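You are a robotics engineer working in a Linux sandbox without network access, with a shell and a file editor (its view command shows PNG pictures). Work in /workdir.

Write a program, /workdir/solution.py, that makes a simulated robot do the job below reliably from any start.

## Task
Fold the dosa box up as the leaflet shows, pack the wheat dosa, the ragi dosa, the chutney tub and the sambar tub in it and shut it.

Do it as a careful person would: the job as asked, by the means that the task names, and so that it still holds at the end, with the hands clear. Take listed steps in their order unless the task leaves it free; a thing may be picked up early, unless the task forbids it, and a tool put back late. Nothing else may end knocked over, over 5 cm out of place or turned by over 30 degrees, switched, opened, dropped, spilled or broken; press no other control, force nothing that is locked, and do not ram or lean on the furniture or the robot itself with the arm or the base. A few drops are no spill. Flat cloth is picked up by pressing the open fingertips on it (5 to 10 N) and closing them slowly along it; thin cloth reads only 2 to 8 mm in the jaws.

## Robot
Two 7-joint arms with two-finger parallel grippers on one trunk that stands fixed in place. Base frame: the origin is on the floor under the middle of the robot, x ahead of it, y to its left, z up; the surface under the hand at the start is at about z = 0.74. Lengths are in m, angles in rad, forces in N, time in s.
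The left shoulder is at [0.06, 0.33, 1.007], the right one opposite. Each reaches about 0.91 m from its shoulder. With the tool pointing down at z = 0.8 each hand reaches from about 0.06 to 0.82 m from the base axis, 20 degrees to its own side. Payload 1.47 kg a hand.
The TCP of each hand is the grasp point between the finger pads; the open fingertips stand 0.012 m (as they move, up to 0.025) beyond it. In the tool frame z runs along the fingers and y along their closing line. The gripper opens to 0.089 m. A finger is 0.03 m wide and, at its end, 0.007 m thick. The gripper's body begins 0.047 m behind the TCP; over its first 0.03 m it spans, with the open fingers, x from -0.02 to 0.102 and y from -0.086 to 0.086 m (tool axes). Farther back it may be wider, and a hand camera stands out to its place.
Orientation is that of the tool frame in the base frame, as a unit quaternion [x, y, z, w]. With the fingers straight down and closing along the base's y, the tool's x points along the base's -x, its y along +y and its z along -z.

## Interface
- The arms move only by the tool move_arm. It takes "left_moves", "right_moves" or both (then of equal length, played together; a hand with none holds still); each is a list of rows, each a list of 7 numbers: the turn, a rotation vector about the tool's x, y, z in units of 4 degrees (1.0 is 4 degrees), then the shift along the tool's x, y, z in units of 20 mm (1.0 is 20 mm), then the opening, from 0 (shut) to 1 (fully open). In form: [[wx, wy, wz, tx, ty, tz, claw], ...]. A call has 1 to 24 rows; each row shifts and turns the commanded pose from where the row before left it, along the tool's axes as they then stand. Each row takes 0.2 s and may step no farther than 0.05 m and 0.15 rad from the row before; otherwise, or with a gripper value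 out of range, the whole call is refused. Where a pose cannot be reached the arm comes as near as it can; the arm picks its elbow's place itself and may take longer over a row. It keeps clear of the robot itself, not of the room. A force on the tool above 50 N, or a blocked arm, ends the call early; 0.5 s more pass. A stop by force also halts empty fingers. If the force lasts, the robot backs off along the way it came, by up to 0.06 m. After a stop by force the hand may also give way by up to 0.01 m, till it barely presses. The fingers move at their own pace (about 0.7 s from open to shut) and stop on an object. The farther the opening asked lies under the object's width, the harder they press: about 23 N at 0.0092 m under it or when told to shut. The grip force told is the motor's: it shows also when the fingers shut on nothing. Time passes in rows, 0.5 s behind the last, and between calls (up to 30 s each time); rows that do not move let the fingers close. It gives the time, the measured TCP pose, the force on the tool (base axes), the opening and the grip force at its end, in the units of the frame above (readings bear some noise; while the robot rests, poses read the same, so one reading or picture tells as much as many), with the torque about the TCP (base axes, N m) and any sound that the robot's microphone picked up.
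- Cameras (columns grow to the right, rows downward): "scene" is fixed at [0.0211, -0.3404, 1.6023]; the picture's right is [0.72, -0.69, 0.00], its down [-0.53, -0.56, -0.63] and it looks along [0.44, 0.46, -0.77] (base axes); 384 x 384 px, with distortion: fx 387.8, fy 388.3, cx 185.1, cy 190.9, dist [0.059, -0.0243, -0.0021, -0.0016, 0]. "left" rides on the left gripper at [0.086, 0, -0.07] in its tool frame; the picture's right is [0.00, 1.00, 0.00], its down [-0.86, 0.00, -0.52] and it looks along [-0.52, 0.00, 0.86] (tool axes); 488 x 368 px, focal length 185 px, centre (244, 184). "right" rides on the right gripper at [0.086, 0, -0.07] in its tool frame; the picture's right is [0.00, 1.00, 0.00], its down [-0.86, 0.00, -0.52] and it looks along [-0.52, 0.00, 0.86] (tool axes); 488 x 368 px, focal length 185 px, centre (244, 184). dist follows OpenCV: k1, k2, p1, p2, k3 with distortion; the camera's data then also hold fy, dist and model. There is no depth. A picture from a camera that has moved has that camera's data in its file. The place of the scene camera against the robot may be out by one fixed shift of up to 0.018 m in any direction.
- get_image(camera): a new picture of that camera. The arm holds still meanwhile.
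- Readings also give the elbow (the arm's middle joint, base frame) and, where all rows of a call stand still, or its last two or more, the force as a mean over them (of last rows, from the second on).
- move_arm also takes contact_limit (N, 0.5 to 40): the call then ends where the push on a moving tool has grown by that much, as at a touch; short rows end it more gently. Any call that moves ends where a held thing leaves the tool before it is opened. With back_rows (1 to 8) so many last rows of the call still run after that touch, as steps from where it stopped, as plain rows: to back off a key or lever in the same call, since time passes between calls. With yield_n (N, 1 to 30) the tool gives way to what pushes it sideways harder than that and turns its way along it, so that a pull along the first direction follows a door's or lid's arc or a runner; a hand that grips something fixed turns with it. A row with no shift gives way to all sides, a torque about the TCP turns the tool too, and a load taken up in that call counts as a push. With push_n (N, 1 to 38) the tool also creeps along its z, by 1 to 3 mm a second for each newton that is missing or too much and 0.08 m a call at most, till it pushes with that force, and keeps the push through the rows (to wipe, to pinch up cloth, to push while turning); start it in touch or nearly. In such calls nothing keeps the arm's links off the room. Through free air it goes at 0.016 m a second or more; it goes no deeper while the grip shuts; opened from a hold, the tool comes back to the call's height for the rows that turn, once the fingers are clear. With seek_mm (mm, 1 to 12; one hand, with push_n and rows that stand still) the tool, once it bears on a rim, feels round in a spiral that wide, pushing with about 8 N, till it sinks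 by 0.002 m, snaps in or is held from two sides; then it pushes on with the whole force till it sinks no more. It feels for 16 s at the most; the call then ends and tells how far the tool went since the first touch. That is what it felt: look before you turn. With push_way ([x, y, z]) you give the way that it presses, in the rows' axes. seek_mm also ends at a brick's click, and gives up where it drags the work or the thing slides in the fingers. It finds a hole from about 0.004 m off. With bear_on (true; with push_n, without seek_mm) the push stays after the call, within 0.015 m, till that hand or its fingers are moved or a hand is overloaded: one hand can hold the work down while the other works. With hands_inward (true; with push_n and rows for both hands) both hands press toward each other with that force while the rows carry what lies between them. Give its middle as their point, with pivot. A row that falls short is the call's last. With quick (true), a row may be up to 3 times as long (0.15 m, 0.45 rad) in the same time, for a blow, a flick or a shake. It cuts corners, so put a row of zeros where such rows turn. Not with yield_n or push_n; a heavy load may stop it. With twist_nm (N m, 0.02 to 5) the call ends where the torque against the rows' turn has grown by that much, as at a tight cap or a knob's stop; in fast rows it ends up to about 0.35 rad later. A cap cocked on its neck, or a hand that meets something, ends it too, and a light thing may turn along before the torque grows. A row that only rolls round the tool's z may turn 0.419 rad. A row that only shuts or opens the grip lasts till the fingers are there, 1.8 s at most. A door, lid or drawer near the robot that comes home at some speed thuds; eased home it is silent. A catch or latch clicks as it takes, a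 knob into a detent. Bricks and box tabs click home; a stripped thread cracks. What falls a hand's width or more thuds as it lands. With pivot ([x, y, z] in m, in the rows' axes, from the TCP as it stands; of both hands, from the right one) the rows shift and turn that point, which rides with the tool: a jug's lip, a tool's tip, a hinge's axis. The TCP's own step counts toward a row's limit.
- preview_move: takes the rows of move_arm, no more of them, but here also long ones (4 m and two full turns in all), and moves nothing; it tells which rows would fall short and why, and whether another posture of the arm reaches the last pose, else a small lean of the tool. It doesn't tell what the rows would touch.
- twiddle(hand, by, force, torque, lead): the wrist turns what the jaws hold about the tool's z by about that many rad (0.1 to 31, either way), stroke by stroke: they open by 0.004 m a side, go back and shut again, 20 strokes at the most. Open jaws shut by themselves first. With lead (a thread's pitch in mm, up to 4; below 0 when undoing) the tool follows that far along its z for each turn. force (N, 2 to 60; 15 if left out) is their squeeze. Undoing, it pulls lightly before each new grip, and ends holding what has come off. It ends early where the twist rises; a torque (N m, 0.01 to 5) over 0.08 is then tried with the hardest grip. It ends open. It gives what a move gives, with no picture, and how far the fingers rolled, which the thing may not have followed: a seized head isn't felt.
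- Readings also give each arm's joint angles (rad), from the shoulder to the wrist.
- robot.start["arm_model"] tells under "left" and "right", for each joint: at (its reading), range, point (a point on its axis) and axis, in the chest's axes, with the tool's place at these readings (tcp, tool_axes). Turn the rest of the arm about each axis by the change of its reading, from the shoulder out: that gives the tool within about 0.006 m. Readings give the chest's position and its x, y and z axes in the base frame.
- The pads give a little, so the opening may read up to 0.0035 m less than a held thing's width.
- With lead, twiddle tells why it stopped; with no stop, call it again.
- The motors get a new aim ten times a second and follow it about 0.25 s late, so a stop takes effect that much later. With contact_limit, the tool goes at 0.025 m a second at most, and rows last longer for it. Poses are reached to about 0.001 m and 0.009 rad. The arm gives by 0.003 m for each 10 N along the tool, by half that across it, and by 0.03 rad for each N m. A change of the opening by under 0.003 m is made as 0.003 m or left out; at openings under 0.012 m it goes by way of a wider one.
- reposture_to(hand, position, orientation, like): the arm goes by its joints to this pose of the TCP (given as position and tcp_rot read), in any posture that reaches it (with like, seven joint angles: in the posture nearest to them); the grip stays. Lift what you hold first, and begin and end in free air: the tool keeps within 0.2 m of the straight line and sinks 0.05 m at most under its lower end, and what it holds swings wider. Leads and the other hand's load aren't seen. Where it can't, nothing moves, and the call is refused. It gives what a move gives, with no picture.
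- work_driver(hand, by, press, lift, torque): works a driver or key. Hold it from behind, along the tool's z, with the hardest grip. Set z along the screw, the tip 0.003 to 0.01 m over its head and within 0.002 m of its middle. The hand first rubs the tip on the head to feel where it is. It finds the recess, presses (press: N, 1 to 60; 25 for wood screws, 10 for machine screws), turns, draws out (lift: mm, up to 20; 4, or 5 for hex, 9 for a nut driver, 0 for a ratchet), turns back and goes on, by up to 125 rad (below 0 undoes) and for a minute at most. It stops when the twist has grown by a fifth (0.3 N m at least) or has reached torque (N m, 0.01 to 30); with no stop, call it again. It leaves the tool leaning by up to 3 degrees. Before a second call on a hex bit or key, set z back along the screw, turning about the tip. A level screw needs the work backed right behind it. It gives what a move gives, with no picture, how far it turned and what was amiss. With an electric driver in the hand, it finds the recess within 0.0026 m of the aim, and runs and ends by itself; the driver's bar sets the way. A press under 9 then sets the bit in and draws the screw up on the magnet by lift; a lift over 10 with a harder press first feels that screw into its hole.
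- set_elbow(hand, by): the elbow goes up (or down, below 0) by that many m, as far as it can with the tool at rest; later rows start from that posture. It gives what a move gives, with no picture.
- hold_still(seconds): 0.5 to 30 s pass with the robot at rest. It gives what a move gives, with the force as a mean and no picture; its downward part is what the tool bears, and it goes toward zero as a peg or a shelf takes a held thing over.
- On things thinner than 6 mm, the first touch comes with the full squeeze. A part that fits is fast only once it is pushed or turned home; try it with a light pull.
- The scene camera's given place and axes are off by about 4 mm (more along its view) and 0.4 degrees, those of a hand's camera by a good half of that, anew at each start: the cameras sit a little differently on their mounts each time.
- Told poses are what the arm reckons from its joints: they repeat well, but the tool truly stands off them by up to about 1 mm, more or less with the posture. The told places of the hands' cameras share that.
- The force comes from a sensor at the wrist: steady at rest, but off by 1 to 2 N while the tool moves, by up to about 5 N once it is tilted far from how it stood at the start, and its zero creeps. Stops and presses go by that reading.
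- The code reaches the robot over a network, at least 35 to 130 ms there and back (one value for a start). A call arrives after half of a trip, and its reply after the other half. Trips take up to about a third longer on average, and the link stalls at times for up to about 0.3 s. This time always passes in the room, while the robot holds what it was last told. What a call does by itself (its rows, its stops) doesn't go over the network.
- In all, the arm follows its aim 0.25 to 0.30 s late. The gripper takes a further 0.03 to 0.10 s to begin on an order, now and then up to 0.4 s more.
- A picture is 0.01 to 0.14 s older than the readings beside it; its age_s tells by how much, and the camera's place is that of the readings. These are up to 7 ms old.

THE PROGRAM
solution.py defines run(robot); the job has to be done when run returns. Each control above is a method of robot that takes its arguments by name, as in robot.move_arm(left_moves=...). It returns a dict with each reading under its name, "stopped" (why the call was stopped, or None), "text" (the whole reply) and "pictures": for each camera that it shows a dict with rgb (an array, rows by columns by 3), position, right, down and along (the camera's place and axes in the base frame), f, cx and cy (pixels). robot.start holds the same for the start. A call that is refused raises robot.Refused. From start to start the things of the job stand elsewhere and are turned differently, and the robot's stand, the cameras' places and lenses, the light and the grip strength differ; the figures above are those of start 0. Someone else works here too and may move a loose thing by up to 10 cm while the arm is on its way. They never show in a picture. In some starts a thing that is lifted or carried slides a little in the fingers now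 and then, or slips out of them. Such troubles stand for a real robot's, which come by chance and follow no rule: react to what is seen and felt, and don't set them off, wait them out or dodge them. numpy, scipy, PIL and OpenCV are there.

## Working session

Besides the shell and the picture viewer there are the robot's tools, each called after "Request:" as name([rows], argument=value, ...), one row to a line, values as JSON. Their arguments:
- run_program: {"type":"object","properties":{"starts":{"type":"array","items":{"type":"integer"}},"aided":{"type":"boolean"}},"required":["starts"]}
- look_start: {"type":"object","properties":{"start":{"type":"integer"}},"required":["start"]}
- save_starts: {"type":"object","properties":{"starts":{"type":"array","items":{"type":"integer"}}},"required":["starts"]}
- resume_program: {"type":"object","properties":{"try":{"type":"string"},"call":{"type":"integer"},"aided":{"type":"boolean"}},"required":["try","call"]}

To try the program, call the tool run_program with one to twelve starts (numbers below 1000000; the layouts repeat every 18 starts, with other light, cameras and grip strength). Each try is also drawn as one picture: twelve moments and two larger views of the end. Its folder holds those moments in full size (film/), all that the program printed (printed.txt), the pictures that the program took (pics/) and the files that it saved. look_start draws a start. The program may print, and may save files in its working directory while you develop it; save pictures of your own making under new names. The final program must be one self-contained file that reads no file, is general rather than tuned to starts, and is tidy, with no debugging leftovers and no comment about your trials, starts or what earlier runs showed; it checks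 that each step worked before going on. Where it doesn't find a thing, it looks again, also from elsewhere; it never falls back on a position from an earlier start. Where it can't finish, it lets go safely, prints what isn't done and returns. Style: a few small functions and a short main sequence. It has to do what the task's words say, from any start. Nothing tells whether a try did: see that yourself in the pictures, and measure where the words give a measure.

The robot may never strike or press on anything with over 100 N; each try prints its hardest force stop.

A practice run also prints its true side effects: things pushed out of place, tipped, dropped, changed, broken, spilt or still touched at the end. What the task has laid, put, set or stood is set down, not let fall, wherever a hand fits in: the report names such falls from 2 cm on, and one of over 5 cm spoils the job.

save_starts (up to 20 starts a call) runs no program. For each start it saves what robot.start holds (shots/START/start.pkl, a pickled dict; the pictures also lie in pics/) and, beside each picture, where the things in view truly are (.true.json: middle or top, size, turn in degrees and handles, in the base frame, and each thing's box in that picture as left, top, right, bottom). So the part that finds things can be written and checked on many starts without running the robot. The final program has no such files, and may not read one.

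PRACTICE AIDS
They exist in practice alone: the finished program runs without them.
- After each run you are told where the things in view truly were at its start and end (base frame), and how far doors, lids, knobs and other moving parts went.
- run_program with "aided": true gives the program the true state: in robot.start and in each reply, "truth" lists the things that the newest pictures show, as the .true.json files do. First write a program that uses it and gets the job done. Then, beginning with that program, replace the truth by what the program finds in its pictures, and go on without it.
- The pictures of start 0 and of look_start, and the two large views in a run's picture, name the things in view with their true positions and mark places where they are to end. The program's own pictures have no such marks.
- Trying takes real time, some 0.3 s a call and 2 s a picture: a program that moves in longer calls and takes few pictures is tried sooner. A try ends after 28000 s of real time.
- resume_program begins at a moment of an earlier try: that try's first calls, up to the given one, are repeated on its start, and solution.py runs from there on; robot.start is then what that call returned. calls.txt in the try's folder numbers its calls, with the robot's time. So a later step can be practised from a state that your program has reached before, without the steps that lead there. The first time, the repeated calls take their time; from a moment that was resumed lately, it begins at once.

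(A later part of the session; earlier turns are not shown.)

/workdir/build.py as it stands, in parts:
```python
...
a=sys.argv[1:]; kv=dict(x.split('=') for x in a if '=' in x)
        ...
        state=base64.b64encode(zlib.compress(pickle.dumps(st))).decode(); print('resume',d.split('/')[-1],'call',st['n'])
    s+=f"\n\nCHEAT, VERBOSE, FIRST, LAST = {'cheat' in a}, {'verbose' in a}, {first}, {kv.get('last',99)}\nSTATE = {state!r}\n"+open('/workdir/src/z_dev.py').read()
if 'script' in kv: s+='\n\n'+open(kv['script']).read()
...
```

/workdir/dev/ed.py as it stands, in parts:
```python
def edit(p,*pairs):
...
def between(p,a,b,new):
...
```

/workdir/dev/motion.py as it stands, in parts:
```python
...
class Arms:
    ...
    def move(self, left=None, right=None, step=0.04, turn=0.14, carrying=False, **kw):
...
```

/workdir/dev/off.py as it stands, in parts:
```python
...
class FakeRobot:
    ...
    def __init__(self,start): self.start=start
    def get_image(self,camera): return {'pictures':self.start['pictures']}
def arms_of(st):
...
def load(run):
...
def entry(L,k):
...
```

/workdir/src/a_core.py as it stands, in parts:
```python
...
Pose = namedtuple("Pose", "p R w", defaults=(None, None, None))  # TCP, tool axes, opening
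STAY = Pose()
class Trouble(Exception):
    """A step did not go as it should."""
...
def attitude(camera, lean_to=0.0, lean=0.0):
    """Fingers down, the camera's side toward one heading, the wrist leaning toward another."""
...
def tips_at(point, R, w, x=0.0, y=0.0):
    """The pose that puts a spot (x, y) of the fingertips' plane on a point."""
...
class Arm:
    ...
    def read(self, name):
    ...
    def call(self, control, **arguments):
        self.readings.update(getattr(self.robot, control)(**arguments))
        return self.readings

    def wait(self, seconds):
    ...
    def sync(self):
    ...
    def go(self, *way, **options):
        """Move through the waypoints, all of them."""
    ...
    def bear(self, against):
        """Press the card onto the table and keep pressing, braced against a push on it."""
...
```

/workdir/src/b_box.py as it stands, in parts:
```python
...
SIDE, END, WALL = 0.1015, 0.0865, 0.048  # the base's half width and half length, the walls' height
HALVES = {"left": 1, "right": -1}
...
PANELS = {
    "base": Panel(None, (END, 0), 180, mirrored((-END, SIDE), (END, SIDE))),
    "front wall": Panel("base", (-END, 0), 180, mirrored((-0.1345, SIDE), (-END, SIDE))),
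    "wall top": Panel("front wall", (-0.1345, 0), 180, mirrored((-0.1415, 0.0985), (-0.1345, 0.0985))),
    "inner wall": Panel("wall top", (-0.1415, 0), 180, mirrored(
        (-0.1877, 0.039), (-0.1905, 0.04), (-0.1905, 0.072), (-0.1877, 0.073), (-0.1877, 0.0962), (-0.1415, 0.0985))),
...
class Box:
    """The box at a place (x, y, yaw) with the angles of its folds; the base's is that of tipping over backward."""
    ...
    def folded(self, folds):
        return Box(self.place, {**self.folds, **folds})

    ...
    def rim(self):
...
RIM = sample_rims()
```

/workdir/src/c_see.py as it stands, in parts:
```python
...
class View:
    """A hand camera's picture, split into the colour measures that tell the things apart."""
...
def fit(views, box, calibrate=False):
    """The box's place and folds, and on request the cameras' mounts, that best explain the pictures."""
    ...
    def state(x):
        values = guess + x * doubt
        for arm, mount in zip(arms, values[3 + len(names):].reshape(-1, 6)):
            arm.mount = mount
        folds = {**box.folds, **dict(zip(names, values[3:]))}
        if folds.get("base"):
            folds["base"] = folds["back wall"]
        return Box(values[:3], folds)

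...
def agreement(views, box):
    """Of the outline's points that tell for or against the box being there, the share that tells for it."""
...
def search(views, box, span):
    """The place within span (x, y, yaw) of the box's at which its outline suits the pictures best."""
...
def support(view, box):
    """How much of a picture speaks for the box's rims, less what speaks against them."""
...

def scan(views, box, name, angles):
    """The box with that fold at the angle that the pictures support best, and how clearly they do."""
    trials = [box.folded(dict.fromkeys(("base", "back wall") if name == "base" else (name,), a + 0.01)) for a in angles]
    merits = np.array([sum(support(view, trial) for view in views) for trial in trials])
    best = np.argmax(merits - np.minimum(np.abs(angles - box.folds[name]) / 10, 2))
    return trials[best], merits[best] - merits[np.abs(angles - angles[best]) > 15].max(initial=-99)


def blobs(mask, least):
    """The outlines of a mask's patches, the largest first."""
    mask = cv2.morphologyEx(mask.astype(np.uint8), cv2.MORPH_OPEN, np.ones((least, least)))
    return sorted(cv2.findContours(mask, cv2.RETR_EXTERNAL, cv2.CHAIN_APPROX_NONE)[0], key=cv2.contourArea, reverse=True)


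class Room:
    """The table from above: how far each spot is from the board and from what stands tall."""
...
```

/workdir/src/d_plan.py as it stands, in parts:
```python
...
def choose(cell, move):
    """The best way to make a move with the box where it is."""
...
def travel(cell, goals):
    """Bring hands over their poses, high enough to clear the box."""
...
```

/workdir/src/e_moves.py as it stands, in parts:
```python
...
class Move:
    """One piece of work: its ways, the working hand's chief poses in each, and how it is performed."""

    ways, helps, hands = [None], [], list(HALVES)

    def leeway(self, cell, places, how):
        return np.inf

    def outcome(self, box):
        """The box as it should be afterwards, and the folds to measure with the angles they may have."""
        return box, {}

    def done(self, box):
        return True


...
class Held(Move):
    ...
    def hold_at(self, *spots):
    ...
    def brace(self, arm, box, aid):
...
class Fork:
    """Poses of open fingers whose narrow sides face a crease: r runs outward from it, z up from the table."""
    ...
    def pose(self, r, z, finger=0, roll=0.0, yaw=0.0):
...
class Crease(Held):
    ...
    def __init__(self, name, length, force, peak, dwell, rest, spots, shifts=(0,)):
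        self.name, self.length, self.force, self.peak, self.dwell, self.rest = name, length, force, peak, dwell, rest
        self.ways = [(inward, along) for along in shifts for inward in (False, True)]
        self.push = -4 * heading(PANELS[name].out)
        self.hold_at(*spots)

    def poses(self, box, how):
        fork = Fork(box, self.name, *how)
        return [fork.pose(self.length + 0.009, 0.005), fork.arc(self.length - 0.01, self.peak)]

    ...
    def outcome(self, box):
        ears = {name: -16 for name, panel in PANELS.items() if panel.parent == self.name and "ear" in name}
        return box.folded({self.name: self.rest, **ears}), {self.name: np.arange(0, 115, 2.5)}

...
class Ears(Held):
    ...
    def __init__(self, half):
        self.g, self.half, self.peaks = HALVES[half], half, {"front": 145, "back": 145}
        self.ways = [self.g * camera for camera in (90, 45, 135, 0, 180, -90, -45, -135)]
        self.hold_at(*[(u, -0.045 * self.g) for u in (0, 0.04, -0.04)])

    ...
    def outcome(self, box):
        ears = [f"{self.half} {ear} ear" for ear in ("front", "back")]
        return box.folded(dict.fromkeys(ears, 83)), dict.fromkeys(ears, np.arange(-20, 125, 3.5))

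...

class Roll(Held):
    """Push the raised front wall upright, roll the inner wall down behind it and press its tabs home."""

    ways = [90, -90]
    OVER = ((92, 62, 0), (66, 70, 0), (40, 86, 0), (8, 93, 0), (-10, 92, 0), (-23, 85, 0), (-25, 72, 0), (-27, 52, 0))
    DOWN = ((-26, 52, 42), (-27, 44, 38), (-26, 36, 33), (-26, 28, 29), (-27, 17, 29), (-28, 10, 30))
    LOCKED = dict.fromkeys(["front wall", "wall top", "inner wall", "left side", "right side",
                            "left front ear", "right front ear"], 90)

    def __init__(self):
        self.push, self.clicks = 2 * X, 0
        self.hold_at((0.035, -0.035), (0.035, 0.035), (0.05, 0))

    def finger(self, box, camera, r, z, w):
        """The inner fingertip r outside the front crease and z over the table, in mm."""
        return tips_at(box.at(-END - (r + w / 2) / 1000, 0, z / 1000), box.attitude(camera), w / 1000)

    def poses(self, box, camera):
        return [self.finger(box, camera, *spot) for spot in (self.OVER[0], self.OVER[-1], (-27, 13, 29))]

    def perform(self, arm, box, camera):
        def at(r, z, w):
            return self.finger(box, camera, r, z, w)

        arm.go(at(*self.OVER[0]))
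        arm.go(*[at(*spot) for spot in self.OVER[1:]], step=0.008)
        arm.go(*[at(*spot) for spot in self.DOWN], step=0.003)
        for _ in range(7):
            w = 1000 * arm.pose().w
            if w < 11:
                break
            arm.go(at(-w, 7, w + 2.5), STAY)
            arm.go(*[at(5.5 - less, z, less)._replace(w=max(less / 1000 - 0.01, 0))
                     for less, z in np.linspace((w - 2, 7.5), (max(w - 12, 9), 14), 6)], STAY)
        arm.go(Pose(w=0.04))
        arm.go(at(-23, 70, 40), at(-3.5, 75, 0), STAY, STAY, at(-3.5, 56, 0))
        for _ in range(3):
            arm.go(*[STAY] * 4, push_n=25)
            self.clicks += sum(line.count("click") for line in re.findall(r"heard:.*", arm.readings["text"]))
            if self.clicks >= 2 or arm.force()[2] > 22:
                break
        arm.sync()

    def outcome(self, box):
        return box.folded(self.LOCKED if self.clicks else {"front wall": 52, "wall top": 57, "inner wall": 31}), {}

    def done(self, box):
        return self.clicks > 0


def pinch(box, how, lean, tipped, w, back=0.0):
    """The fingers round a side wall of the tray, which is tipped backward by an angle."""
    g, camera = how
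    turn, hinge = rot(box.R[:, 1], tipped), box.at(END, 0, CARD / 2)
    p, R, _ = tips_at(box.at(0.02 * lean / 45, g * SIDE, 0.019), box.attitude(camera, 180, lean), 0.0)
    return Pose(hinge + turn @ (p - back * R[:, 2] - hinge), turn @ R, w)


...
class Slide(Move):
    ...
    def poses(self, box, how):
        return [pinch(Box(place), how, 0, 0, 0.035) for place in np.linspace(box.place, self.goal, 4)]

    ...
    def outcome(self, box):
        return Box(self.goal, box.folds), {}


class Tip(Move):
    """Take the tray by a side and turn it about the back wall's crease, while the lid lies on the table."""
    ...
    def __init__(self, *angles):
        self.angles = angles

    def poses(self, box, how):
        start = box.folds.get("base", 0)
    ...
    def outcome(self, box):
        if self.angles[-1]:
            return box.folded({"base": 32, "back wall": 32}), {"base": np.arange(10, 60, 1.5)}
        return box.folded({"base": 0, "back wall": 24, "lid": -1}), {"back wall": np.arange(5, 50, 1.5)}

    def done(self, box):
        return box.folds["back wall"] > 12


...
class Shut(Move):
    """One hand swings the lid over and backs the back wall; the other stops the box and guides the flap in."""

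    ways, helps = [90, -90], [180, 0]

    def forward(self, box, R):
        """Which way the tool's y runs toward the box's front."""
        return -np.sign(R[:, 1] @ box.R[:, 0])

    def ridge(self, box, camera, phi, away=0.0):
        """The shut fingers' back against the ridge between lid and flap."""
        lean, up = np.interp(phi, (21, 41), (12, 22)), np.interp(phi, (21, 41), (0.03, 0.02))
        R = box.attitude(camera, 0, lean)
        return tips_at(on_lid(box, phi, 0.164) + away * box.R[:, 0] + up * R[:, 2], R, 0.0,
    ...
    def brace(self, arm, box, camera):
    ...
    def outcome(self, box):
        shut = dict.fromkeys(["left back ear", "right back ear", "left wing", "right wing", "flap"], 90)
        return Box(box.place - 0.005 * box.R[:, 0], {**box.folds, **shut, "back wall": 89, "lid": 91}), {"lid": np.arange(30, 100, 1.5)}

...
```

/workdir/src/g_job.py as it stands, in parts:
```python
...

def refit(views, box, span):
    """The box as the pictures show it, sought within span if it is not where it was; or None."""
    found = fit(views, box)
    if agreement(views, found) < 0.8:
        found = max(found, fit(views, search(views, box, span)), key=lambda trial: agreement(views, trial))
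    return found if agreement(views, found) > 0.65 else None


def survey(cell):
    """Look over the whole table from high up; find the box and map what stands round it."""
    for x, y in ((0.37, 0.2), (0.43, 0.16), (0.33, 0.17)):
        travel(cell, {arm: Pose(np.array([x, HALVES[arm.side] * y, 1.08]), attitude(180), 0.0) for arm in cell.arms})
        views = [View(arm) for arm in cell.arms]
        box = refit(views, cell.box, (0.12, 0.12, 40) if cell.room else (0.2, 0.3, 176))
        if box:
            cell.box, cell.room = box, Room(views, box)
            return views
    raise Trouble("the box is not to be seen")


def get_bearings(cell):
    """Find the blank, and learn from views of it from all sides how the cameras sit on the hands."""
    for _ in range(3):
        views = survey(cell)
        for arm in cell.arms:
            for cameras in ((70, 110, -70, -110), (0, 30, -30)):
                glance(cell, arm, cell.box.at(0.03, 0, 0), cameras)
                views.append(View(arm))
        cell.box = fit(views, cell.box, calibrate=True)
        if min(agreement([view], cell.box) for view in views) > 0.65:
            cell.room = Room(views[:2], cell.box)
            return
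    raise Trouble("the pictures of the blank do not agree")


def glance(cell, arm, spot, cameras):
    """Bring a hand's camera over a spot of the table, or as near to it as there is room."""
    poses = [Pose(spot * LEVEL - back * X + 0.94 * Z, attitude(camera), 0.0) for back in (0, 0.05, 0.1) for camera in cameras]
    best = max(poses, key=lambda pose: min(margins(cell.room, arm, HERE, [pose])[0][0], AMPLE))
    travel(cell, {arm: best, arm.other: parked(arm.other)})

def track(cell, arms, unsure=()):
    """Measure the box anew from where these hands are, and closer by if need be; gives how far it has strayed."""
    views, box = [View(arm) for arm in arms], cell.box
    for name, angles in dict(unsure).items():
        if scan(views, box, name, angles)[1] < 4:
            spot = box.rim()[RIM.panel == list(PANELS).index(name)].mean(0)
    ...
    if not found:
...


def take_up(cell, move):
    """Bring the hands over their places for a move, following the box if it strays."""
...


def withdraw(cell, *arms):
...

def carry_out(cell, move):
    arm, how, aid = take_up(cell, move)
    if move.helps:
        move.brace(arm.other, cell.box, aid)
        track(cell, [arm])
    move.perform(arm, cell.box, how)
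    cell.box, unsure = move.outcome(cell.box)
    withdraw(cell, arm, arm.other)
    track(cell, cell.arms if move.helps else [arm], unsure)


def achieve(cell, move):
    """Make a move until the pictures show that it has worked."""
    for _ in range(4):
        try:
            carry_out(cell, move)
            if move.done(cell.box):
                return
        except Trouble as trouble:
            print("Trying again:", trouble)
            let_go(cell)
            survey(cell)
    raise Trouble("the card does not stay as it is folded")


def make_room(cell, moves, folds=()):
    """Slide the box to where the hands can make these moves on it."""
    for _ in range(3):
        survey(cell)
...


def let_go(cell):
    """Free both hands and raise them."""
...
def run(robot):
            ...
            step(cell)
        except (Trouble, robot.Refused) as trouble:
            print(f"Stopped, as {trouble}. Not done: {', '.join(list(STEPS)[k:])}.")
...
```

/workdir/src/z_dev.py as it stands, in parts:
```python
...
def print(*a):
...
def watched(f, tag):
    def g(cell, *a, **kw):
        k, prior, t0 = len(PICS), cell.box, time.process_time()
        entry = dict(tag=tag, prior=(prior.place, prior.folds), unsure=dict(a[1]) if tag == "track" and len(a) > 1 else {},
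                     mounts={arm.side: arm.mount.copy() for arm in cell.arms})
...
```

```bash
cd /workdir && cat > /tmp/e.py <<'E'
exec(open('dev/ed.py').read())
between('c_see.py','def scan(','def blobs','''def scan(views, box, trials):
    """The box with that set of folds which the pictures support best, and how clearly they do."""
    angles = np.array([list(folds.values()) for folds in trials])
    boxes = [box.folded(zip(trials[0], row + 0.01)) for row in angles]
    merits = np.array([sum(support(view, trial) for view in views) for trial in boxes])
    surprise = np.abs(angles - [box.folds.get(name, 0) for name in trials[0]]).max(1)
    best = np.argmax(merits - np.minimum(surprise / 10, 2))
    return boxes[best], merits[best] - merits[np.abs(angles - angles[best]).max(1) > 15].max(initial=-99)


''')
edit('b_box.py',("{**self.folds, **folds})","{**self.folds, **dict(folds)})"))
edit('a_core.py',("""        self.readings.update(getattr(self.robot, control)(**arguments))
        return self.readings
""","""        try:
            reply = getattr(self.robot, control)(**arguments)
        except self.robot.Refused as refusal:
            raise Trouble(f"the robot refused a call ({refusal})") from refusal
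        clicks = "".join(re.findall(r"heard:.*", reply["text"])).count("click")
        self.readings.update(reply, clicks=self.readings.get("clicks", 0) + clicks)
        return self.readings
"""))
between('g_job.py','def refit(','def get_bearings','''def refit(views, box, span):
    """The box as the pictures show it, sought within span if it is not where it was."""
    found = fit(views, box)
    if agreement(views, found) > 0.8:
        return found
    return max(found, fit(views, search(views, box, span)), key=lambda trial: agreement(views, trial))


def measure(cell, views, doubts):
    """Take the box's place and folds from these pictures and, for a doubtful fold, from closer by; or give False."""
    span = (0.12, 0.12, 32) if cell.room else (0.2, 0.3, 176)
    box = Box(refit(views, cell.box, span).place, cell.box.folds) if doubts else cell.box
    for trials in doubts:
        best, clarity = scan(views, box, trials)
        if clarity < 4:
            spot = best.rim()[RIM.panel == list(PANELS).index([*trials[0]][-1])].mean(0)
            arm = min(cell.arms, key=lambda arm: np.linalg.norm(arm.aim.p - spot))
            glance(cell, arm, spot, (0, 60, -60, 120, -120, 180))
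            views = [*views, View(arm)]
            best = scan(views, box, trials)[0]
        box = best
    box = refit(views, box, span)
    if agreement(views, box) > 0.65:
        cell.box = box
    return cell.box is box


def survey(cell, doubts=()):
    """Look over the whole table from high up; find the box and map what stands round it."""
    for x, y in ((0.37, 0.2), (0.43, 0.16), (0.33, 0.17)):
        travel(cell, {arm: Pose(np.array([x, HALVES[arm.side] * y, 1.08]), attitude(180), 0.0) for arm in cell.arms})
        views = [View(arm) for arm in cell.arms]
        if measure(cell, views, doubts):
            cell.room = Room(views, cell.box)
            return views
    raise Trouble("the box is not to be seen")


''')
between('g_job.py','def track(','def take_up','''def track(cell, arms, doubts=()):
    """Measure the box anew from where these hands are; gives how far it has strayed."""
    before = cell.box
    if not measure(cell, [View(arm) for arm in arms], doubts):
        raise Trouble("the box is not where it was")
    return np.linalg.norm(cell.box.rim() - before.rim(), axis=1).max()


''')
between('g_job.py','def carry_out(','def make_room','''def carry_out(cell, move):
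    arm, how, aid = take_up(cell, move)
    if move.helps:
        move.brace(arm.other, cell.box, aid)
        track(cell, [arm])
    move.perform(arm, cell.box, how)
    cell.box = move.outcome(cell.box)
    withdraw(cell, arm, arm.other)
    track(cell, cell.arms if move.helps else [arm], move.doubts)


def achieve(cell, move):
    """Make a move until the pictures show that it has worked."""
    for _ in range(4):
        try:
            if not isinstance(move, Slide) and choose(cell, move)[0] < -0.01:
                make_room(cell, [move])
            carry_out(cell, move)
            if move.done(cell.box):
                return
        except Trouble as trouble:
            print("Trying again:", trouble)
            let_go(cell)
            survey(cell, move.doubts)
    raise Trouble("the card does not stay as it is folded")


''')
edit('g_job.py',("except (Trouble, robot.Refused) as trouble:","except Trouble as trouble:"))
edit('e_moves.py',('''    """One piece of work: its ways, the working hand's chief poses in each, and how it is performed."""

    ways, helps, hands = [None], [], list(HALVES)
''','''    """One piece of work: its ways, the working hand's chief poses in each, and how it is performed.

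    Its doubts are lists of the folds that it may leave behind; one of each list is picked by looking.
    """

    ways, helps, doubts, hands = [None], [], [], list(HALVES)
'''),('''        """The box as it should be afterwards, and the folds to measure with the angles they may have."""
        return box, {}''','''        """The box as it should be afterwards."""
        return box'''),
("        self.hold_at(*spots)\n\n    def poses(self, box, how):\n        fork = Fork(box, self.name, *how)\n","        self.doubts = [[{name: a} for a in np.arange(0, 115, 2.5)]]\n        self.hold_at(*spots)\n\n    def poses(self, box, how):\n        fork = Fork(box, self.name, *how)\n"),
(", **ears}), {self.name: np.arange(0, 115, 2.5)}",", **ears})"),
('''        self.hold_at(*[(u, -0.045 * self.g)''','''        self.doubts = [[{f"{half} {ear} ear": a} for a in np.arange(-20, 125, 3.5)] for ear in self.peaks]
        self.hold_at(*[(u, -0.045 * self.g)'''),
('''        ears = [f"{self.half} {ear} ear" for ear in ("front", "back")]
        return box.folded(dict.fromkeys(ears, 83)), dict.fromkeys(ears, np.arange(-20, 125, 3.5))''','''        return box.folded({f"{self.half} {ear} ear": 83 for ear in self.peaks})'''),
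("return Box(self.goal, box.folds), {}","return Box(self.goal, box.folds)"),
('''        return [pinch(Box(place), how, 0, 0, 0.035) for place''','''        tipped = box.folds.get("base", 0)
        return [pinch(Box(place), how, tipped, tipped, 0.035) for place'''),
('''        self.angles = angles
''','''        self.angles = angles
        self.doubts = [[{"base": a * lid_down, "back wall": a} for a in np.arange(0, 60, 2) for lid_down in (0, 1)]]
'''),
('''            return box.folded({"base": 32, "back wall": 32}), {"base": np.arange(10, 60, 1.5)}
        return box.folded({"base": 0, "back wall": 24, "lid": -1}), {"back wall": np.arange(5, 50, 1.5)}
''','''            return box.folded({"base": 32, "back wall": 32})
        return box.folded({"base": 0, "back wall": 28, "lid": -1})
'''),
('''        return box.folds["back wall"] > 12
''','''        return box.folds["back wall"] > 12 and (box.folds["base"] > 12) == (self.angles[-1] > 0)
'''),
(''', "back wall": 89, "lid": 91}), {"lid": np.arange(30, 100, 1.5)}''',''', "back wall": 89, "lid": 91})'''),
('''    ways, helps = [90, -90], [180, 0]
''','''    ways, helps = [90, -90], [180, 0]
    doubts = [[{"back wall": a, "lid": b} for a in (*range(24, 60, 4), 89) for b in range(-4, 100, 4) if a < 80 or b > 60]]
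'''))
edit('c_see.py',('''        if folds.get("base"):''','''        if folds.get("base", 0) > 1:'''))
between('e_moves.py','class Roll(','def pinch','''class Roll(Held):
    """Push the raised front wall upright, roll the inner wall down behind it and press its tabs home."""

    STRIP = ("front wall", "wall top", "inner wall")
    OVER = ((92, 62, 0), (66, 70, 0), (40, 86, 0), (8, 93, 0), (-10, 92, 0), (-23, 85, 0), (-25, 72, 0), (-27, 52, 0),
            (-26, 52, 42), (-27, 44, 38), (-26, 36, 33))
    ROUND = ((-30, 75, 70), (-30, 36, 70), (-67.5, 40, 70), (-67.5, 49, 70), (-27, 49, 30))  # if it is curled already
    DOWN = ((-26, 28, 29), (-27, 17, 29), (-28, 10, 30))

    ways, push = [90, -90], 2 * X

    def __init__(self):
        curls = [(a, *curl) for a in range(12, 64, 3) for curl in ((0, 0), (54, 24), (54, 55))]
        self.doubts = [[dict(zip(self.STRIP, angles)) for angles in [*curls, (90, 90, 90)]]]
        self.hold_at((0.035, -0.035), (0.035, 0.035), (0.05, 0))

    def finger(self, box, camera, r, z, w, v=0.0):
        """The inner fingertip r outside the front crease and z over the table, at the opening w; all in mm."""
        return tips_at(box.at(-END - (r + w / 2) / 1000, v, z / 1000), box.attitude(camera), w / 1000)

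    def poses(self, box, camera):
        return [self.finger(box, camera, *spot) for spot in (self.OVER[0], self.OVER[7], self.DOWN[-1])]

    def perform(self, arm, box, camera):
        def at(*spot):
            return self.finger(box, camera, *spot)

        clicks = arm.readings["clicks"]
        way = [at(*spot) for spot in (self.ROUND if box.folds.get("inner wall", 0) > 40 else self.OVER)]
        arm.go(Pose(w=way[0].w), way[0])
        arm.go(*way[1:-3], step=0.008)
        arm.go(*way[-3:], *[at(*spot) for spot in self.DOWN], step=0.003)
        self.squeeze(arm, box, at)
        arm.go(Pose(w=0.04))
        arm.go(at(-23, 70, 40))
        for v in (0, 0.05, -0.05):
            arm.go(at(-3.5, 70, 0, v), STAY, STAY, at(-3.5, 57, 0, v))
            if not arm.run(at(-3.5, 44, 0, v), contact_limit=5):
                raise Trouble("the front wall sprang back")
            arm.go(*[STAY] * 6, push_n=25)
            arm.sync()
            if arm.readings["clicks"] >= clicks + 2:
                break
            arm.go(at(-3.5, 70, 0, v))

    def squeeze(self, arm, box, at):
        """Pinch the two walls together in several bites, lifting the tabs over the base."""
        for _ in range(8):
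            w = 1000 * arm.pose().w
            if w < 11:
                return
            bite = [at(5.5 - less, z, less)._replace(w=max(less / 1000 - 0.01, 0))
                    for less, z in np.linspace((w - 2, 7.5), (max(w - 12, 9), 14), 6)]
            if arm.run(at(-w, 7, w + 2.5), STAY) or arm.run(*bite, STAY):
                arm.other.sync()
                arm.other.bear(box.R @ self.push)
        raise Trouble("the inner wall does not come down")

    def outcome(self, box):
        return box.folded(dict.fromkeys([*self.STRIP, "left side", "right side", "left front ear", "right front ear"], 90))

    def done(self, box):
        return min(box.folds[name] for name in self.STRIP) > 80


''')
edit('z_dev.py',('''unsure=dict(a[1]) if tag == "track" and len(a) > 1 else {},''','''doubts=a[1] if tag == "track" and len(a) > 1 else a[0] if tag == "survey" and a else [],'''))
E
python /tmp/e.py && cat > dev/s1.py <<'E'
def script(cell):
    survey(cell, Roll().doubts)
    achieve(cell, Roll())
E
./build.py from=048_start7:3 at=21:173 last=-1 script=dev/s1.py && python -c "
exec(open('dev/off.py').read())
L=load('048_start7')
for k in (22,25):
    e,V=entry(L,k); t=time.time(); b=Box(refit(V,Box(*L['log'][21]['post']),(.12,.12,32)).place,L['log'][21]['post'][1]); b,c=scan(V,b,Roll().doubts[0]); print(b.place,b.folds,c,time.time()-t)
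for r,k in (('048_start0',22),('048_start2',25)):
    L=load(r); e,V=entry(L,k); b=Box(*e['prior']); b,c=scan(V,b,Roll().doubts[0]); print(b.folds,c)
L=load('048_start0')
for k in (27,38):
    e,V=entry(L,k); b=Box(*e['prior']); b,c=scan(V,b,Tip(0).doubts[0]); print(b.folds['base'],b.folds['back wall'],c)
" | sed 's/np.float64//g' | cut -c1-330
```

```text
resume 048_start7 call 173Traceback (most recent call last):
  File "<string>", line 5, in <module>
    e,V=entry(L,k); t=time.time(); b=Box(refit(V,Box(*L['log'][21]['post']),(.12,.12,32)).place,L['log'][21]['post'][1]); b,c=scan(V,b,Roll().doubts[0]); print(b.place,b.folds,c,time.time()-t)
        ~~~~~^^^^^
  File "<string>", line 49, in entry
  File "<string>", line 44, in view_of
  File "<string>", line 46, in view_of
  File "<string>", line 12, in __init__
  File "<string>", line 177, in call
KeyError: 'text'
```

```bash
cd /workdir && sed -i "s/return {'pictures':self.start\['pictures'\]}/return {'pictures':self.start['pictures'],'text':''}/" dev/off.py && python -c "
exec(open('dev/off.py').read())
f=lambda b:{k:round(b.folds[k]) for k in Roll.STRIP}
L=load('048_start7')
for k in (22,25):
    e,V=entry(L,k); t=time.time(); b=Box(refit(V,Box(*L['log'][21]['post']),(.12,.12,32)).place,L['log'][21]['post'][1]); b,c=scan(V,b,Roll().doubts[0]); print(b.place,f(b),c,time.time()-t)
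for r,k in (('048_start0',22),('048_start2',25),('048_start4',22)):
    L=load(r); e,V=entry(L,k); b=Box(*e['prior']); b=Box(refit(V,b,(.12,.12,32)).place,b.folds); b,c=scan(V,b,Roll().doubts[0]); print(f(b),c)
L=load('048_start0')
for k in (27,38):
    e,V=entry(L,k); b=Box(*e['prior']); b=Box(refit(V,b,(.12,.12,32)).place,b.folds); b,c=scan(V,b,Tip(0).doubts[0]); print(b.folds['base'],b.folds['back wall'],c)
" | cut -c1-330
```

```text
[  0.53453891   0.1862014  -32.96807186] {'front wall': 51, 'wall top': 54, 'inner wall': 55} 7.775401541887575 1.4218511581420898
[  0.53126109   0.18355769 -32.77037194] {'front wall': 15, 'wall top': 54, 'inner wall': 55} 59.37785835834501 1.1428966522216797
{'front wall': 90, 'wall top': 90, 'inner wall': 90} 173.4778426088864
{'front wall': 90, 'wall top': 90, 'inner wall': 90} 166.93460634010364
{'front wall': 90, 'wall top': 90, 'inner wall': 90} 157.01176539488745
34.01 34.01 72.92924254021209
0.01 30.01 51.605524100690545
```

Request:
resume_program(try="048_start7", call=173, aided=true)

```text
start 7: the program ran to its end; ended at 414 s after 26 calls; force stops 1, the hardest at 50 N; side effects: none; picture: runs/051_start7/film.png
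truly, at the start (base frame, m): dosa box middle [0.484, 0.212, 0.741], turned -122.0 degrees; wheat dosa middle [0.472, -0.066, 0.765], turned -165.0 degrees; dosa box inside top [0.486, 0.211, 0.743], turned -122.0 degrees; ragi dosa middle [0.486, -0.134, 0.765], turned -170.0 degrees; chutney tub middle [0.55, -0.217, 0.767], turned -168.0 degrees; sambar tub middle [0.461, -0.235, 0.767], turned -168.0 degrees; dosa box front wall middle [0.39, 0.27, 0.741], turned to -0.0 degrees (shut 90.0, open 0.0); dosa box back wall middle [0.578, 0.154, 0.741], turned to -0.0 degrees (shut 90.0, open 0.0); dosa box left side middle [0.55, 0.319, 0.741], turned to 0.0 degrees (shut 90.0, open 0.0); dosa box right side middle [0.418, 0.105, 0.741], turned to 0.0 degrees (shut 90.0, open 0.0); dosa box wall top middle [0.367, 0.285, 0.741], turned to -0.0 degrees (shut 90.0, open 0.0); dosa box left back ear middle [0.644, 0.261, 0.741], turned to 0.0 degrees (shut 90.0, open 0.0); dosa box left front ear middle [0.455, 0.378, 0.741], turned to -0.0 degrees (shut 90.0, open 0.0); dosa box inner wall middle [0.344, 0.299, 0.741], turned to -0.0 degrees (shut 90.0, open 0.0); dosa box right back ear middle [0.512, 0.047, 0.741], turned to 0.0 degrees (shut 90.0, open 0.0); dosa box right front ear middle [0.323, 0.164, 0.741], turned to -0.0 degrees (shut 90.0, open 0.0)
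truly, at the end (base frame, m): dosa box middle [0.532, 0.184, 0.741], turned -123.0 degrees; wheat dosa middle [0.472, -0.066, 0.765], turned -165.0 degrees; dosa box inside top [0.533, 0.183, 0.743], turned -123.0 degrees; ragi dosa middle [0.486, -0.134, 0.765], turned -170.0 degrees; chutney tub middle [0.55, -0.217, 0.767], turned -168.0 degrees; sambar tub middle [0.461, -0.235, 0.767], turned -168.0 degrees; dosa box wall top middle [0.462, 0.23, 0.79], turned to 87.6 degrees (shut 90.0, open 0.0); dosa box inner wall middle [0.465, 0.228, 0.766], turned to 91.5 degrees (shut 90.0, open 0.0); dosa box front wall middle [0.459, 0.231, 0.766], turned to 89.4 degrees (shut 90.0, open 0.0); dosa box right front ear middle [0.422, 0.168, 0.766], turned to 89.6 degrees (shut 90.0, open 0.0); dosa box right back ear middle [0.564, 0.074, 0.766], turned to 82.9 degrees (shut 90.0, open 0.0); dosa box right side middle [0.477, 0.099, 0.766], turned to 89.1 degrees (shut 90.0, open 0.0); dosa box left side middle [0.587, 0.27, 0.766], turned to 89.1 degrees (shut 90.0, open 0.0); dosa box back wall middle [0.625, 0.124, 0.741], turned to -0.0 degrees (shut 90.0, open 0.0); dosa box left back ear middle [0.644, 0.201, 0.766], turned to 85.9 degrees (shut 90.0, open 0.0); dosa box lid middle [0.714, 0.067, 0.741], turned to 0.0 degrees (shut 90.0, open 0.0)
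truly, parts that move: dosa box front wall turns from 90 (shut) to 0 (open) degrees: -0 at the start, -0 to 90.6 on the way, 89.4 at the end; dosa box back wall turns from 90 (shut) to 0 (open) degrees: -0 at the start, -0 to 0.7 on the way, -0 at the end; dosa box left side turns from 90 (shut) to 0 (open) degrees: 0 at the start, 0 to 90.2 on the way, 89.1 at the end; dosa box right side turns from 90 (shut) to 0 (open) degrees: 0 at the start, 0 to 90.2 on the way, 89.1 at the end; dosa box wall top turns from 90 (shut) to 0 (open) degrees: -0 at the start, -0 to 97.6 on the way, 87.6 at the end; dosa box left back ear turns from 90 (shut) to 0 (open) degrees: 0 at the start, 0 to 85.9 on the way, 85.9 at the end; dosa box left front ear turns from 90 (shut) to 0 (open) degrees: -0 at the start, -0 to 91 on the way, 89.6 at the end; dosa box inner wall turns from 90 (shut) to 0 (open) degrees: -0 at the start, -0 to 109.1 on the way, 91.5 at the end
== finished (#199 t414) mounts [array([-0.6,  1.1, -2.8, -2.3, -2.8,  2.3]), array([ 1.7,  0.1,  3. , -2.9, -0.1,  2. ])]
```

```bash
cd /workdir && cat runs/051_start7/log.txt | cut -c1-150 | sed -n 1,40p; ./build.py
```

```text
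  #175 t363 survey[0] (0.534 0.187 -32.9) err [-0.2 -0.3  0.1] fw 51/51 wt 54/54 iw 55/56 ls 88/86 lfe 83 lbe 87/86 rs 88/87 rfe 83/85 rbe 83/83
  #178 t377 track[1] (0.535 0.187 -33.1) err [ 0.7  0.3 -0.1] fw 51/51 wt 54/54 iw 55/56 ls 87/86 lfe 83/84 lbe 87/86 rs 88/87 rfe 83 rbe 83/83
 > Roll : left 90 aid ((0.035, -0.035), 315)  (#178)
      #179 r [ 39.7 -39.1  33.5] [-0.3  0.1  1. ] w 0.0 g 23.2 o [0. 0. 0.]
      #180 r [ 38.8 -41.4  30.3] [-2.   1.7 31.4] w 0.0 g 22.1 o [-0.  0.  0.]
      #181 r [ 38.7 -41.3  30.3] [-0.7 -0.2 33. ] w 0.0 g 22.3 o [-0.  0.  0.]
      #182 r [ 38.7 -41.3  30.3] [ 0.  -0.8 33.1] w 0.0 g 22.1 o [-0.  0.  0.]
  #183 t383 track[2] (0.535 0.187 -33.1) err [ 0.9  0.8 -0.1] fw 51/51 wt 53/54 iw 55/55 ls 88/86 lfe 83/84 lbe 87/86 rs 87/86 rfe 83 rbe 83/83
      #184 l [-92.6   0.3  94.1] [-0.2  0.3  0.3] w 69.8 g 0.0 o [ 0. -1. 33.]
      #185 l [-91.9  -0.1  55.3] [0.  0.4 0.3] w 69.8 g 0.1 o [-0. -1. 33.]
      #186 l [-75.1   0.4  74. ] [-1.7 -0.   0.9] w 30.2 g 0.9 o [ 0. -1. 33.]
      #187 l [-74.7   0.5  36.7] [-3.4  0.5  5. ] w 29.2 g 2.8 o [ 0. -1. 33.]
      #188 l [-74.1   0.2  31.1] [0.2 1.2 0.2] w 33.1 g 4.4 o [ 0. -1. 33.]
      #189 l [-84.4   0.2  35.9] [-2.2 -0.  -7.9] w 9.4 g 6.5 o [-0. -1. 34.]
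      #190 l [-84.3  -0.1  35.3] [-0.2  0.3  0.2] w 40.0 g 0.0 o [-0. -1. 33.]
      #191 l [-84.8  -0.3  93.3] [-0.   0.2  0.4] w 40.0 g 0.0 o [ 0. -1. 34.]
      #192 l [-83.6  -0.8  81. ] [0.  0.1 0.5] w 0.0 g 22.6 o [-0. -1. 34.]
   #193 heard: click, click
      #193 l [-84.   -0.3  76.3] [-0.1  0.4  0.3] w 0.0 g 22.0 o [-0. -1. 33.]
      #194 l [-82.8  -0.2  74.7] [-9.2 -3.4 24.9] w 0.0 g 21.8 o [ 0.  0. 32.]
      #195 l [-83.7  -0.5 148.7] [-0.1  0.3  0.2] w 0.0 g 21.8 o [ 0. -1. 33.]
      #196 r [ 39.1 -47.4  61.6] [-0.2  0.2  0.4] w 0.0 g 22.3 o [0. 0. 0.]
      #197 r [ 39.2 -46.6 160.4] [-0.3  0.5  0.4] w 0.0 g 22.9 o [-0.  0.  0.]
  #199 t414 track[3] (0.532 0.184 -32.7) err [-0.1  0.3  0.3] fw 90/89 wt 90/88 iw 90/92 ls 90/89 lfe 90 lbe 86/86 rs 90/89 rfe 90/90 rbe 83/83
== finished (#199 t414) mounts [array([-0.6,  1.1, -2.8, -2.3, -2.8,  2.3]), array([ 1.7,  0.1,  3. , -2.9, -0.1,  2. ])]
```

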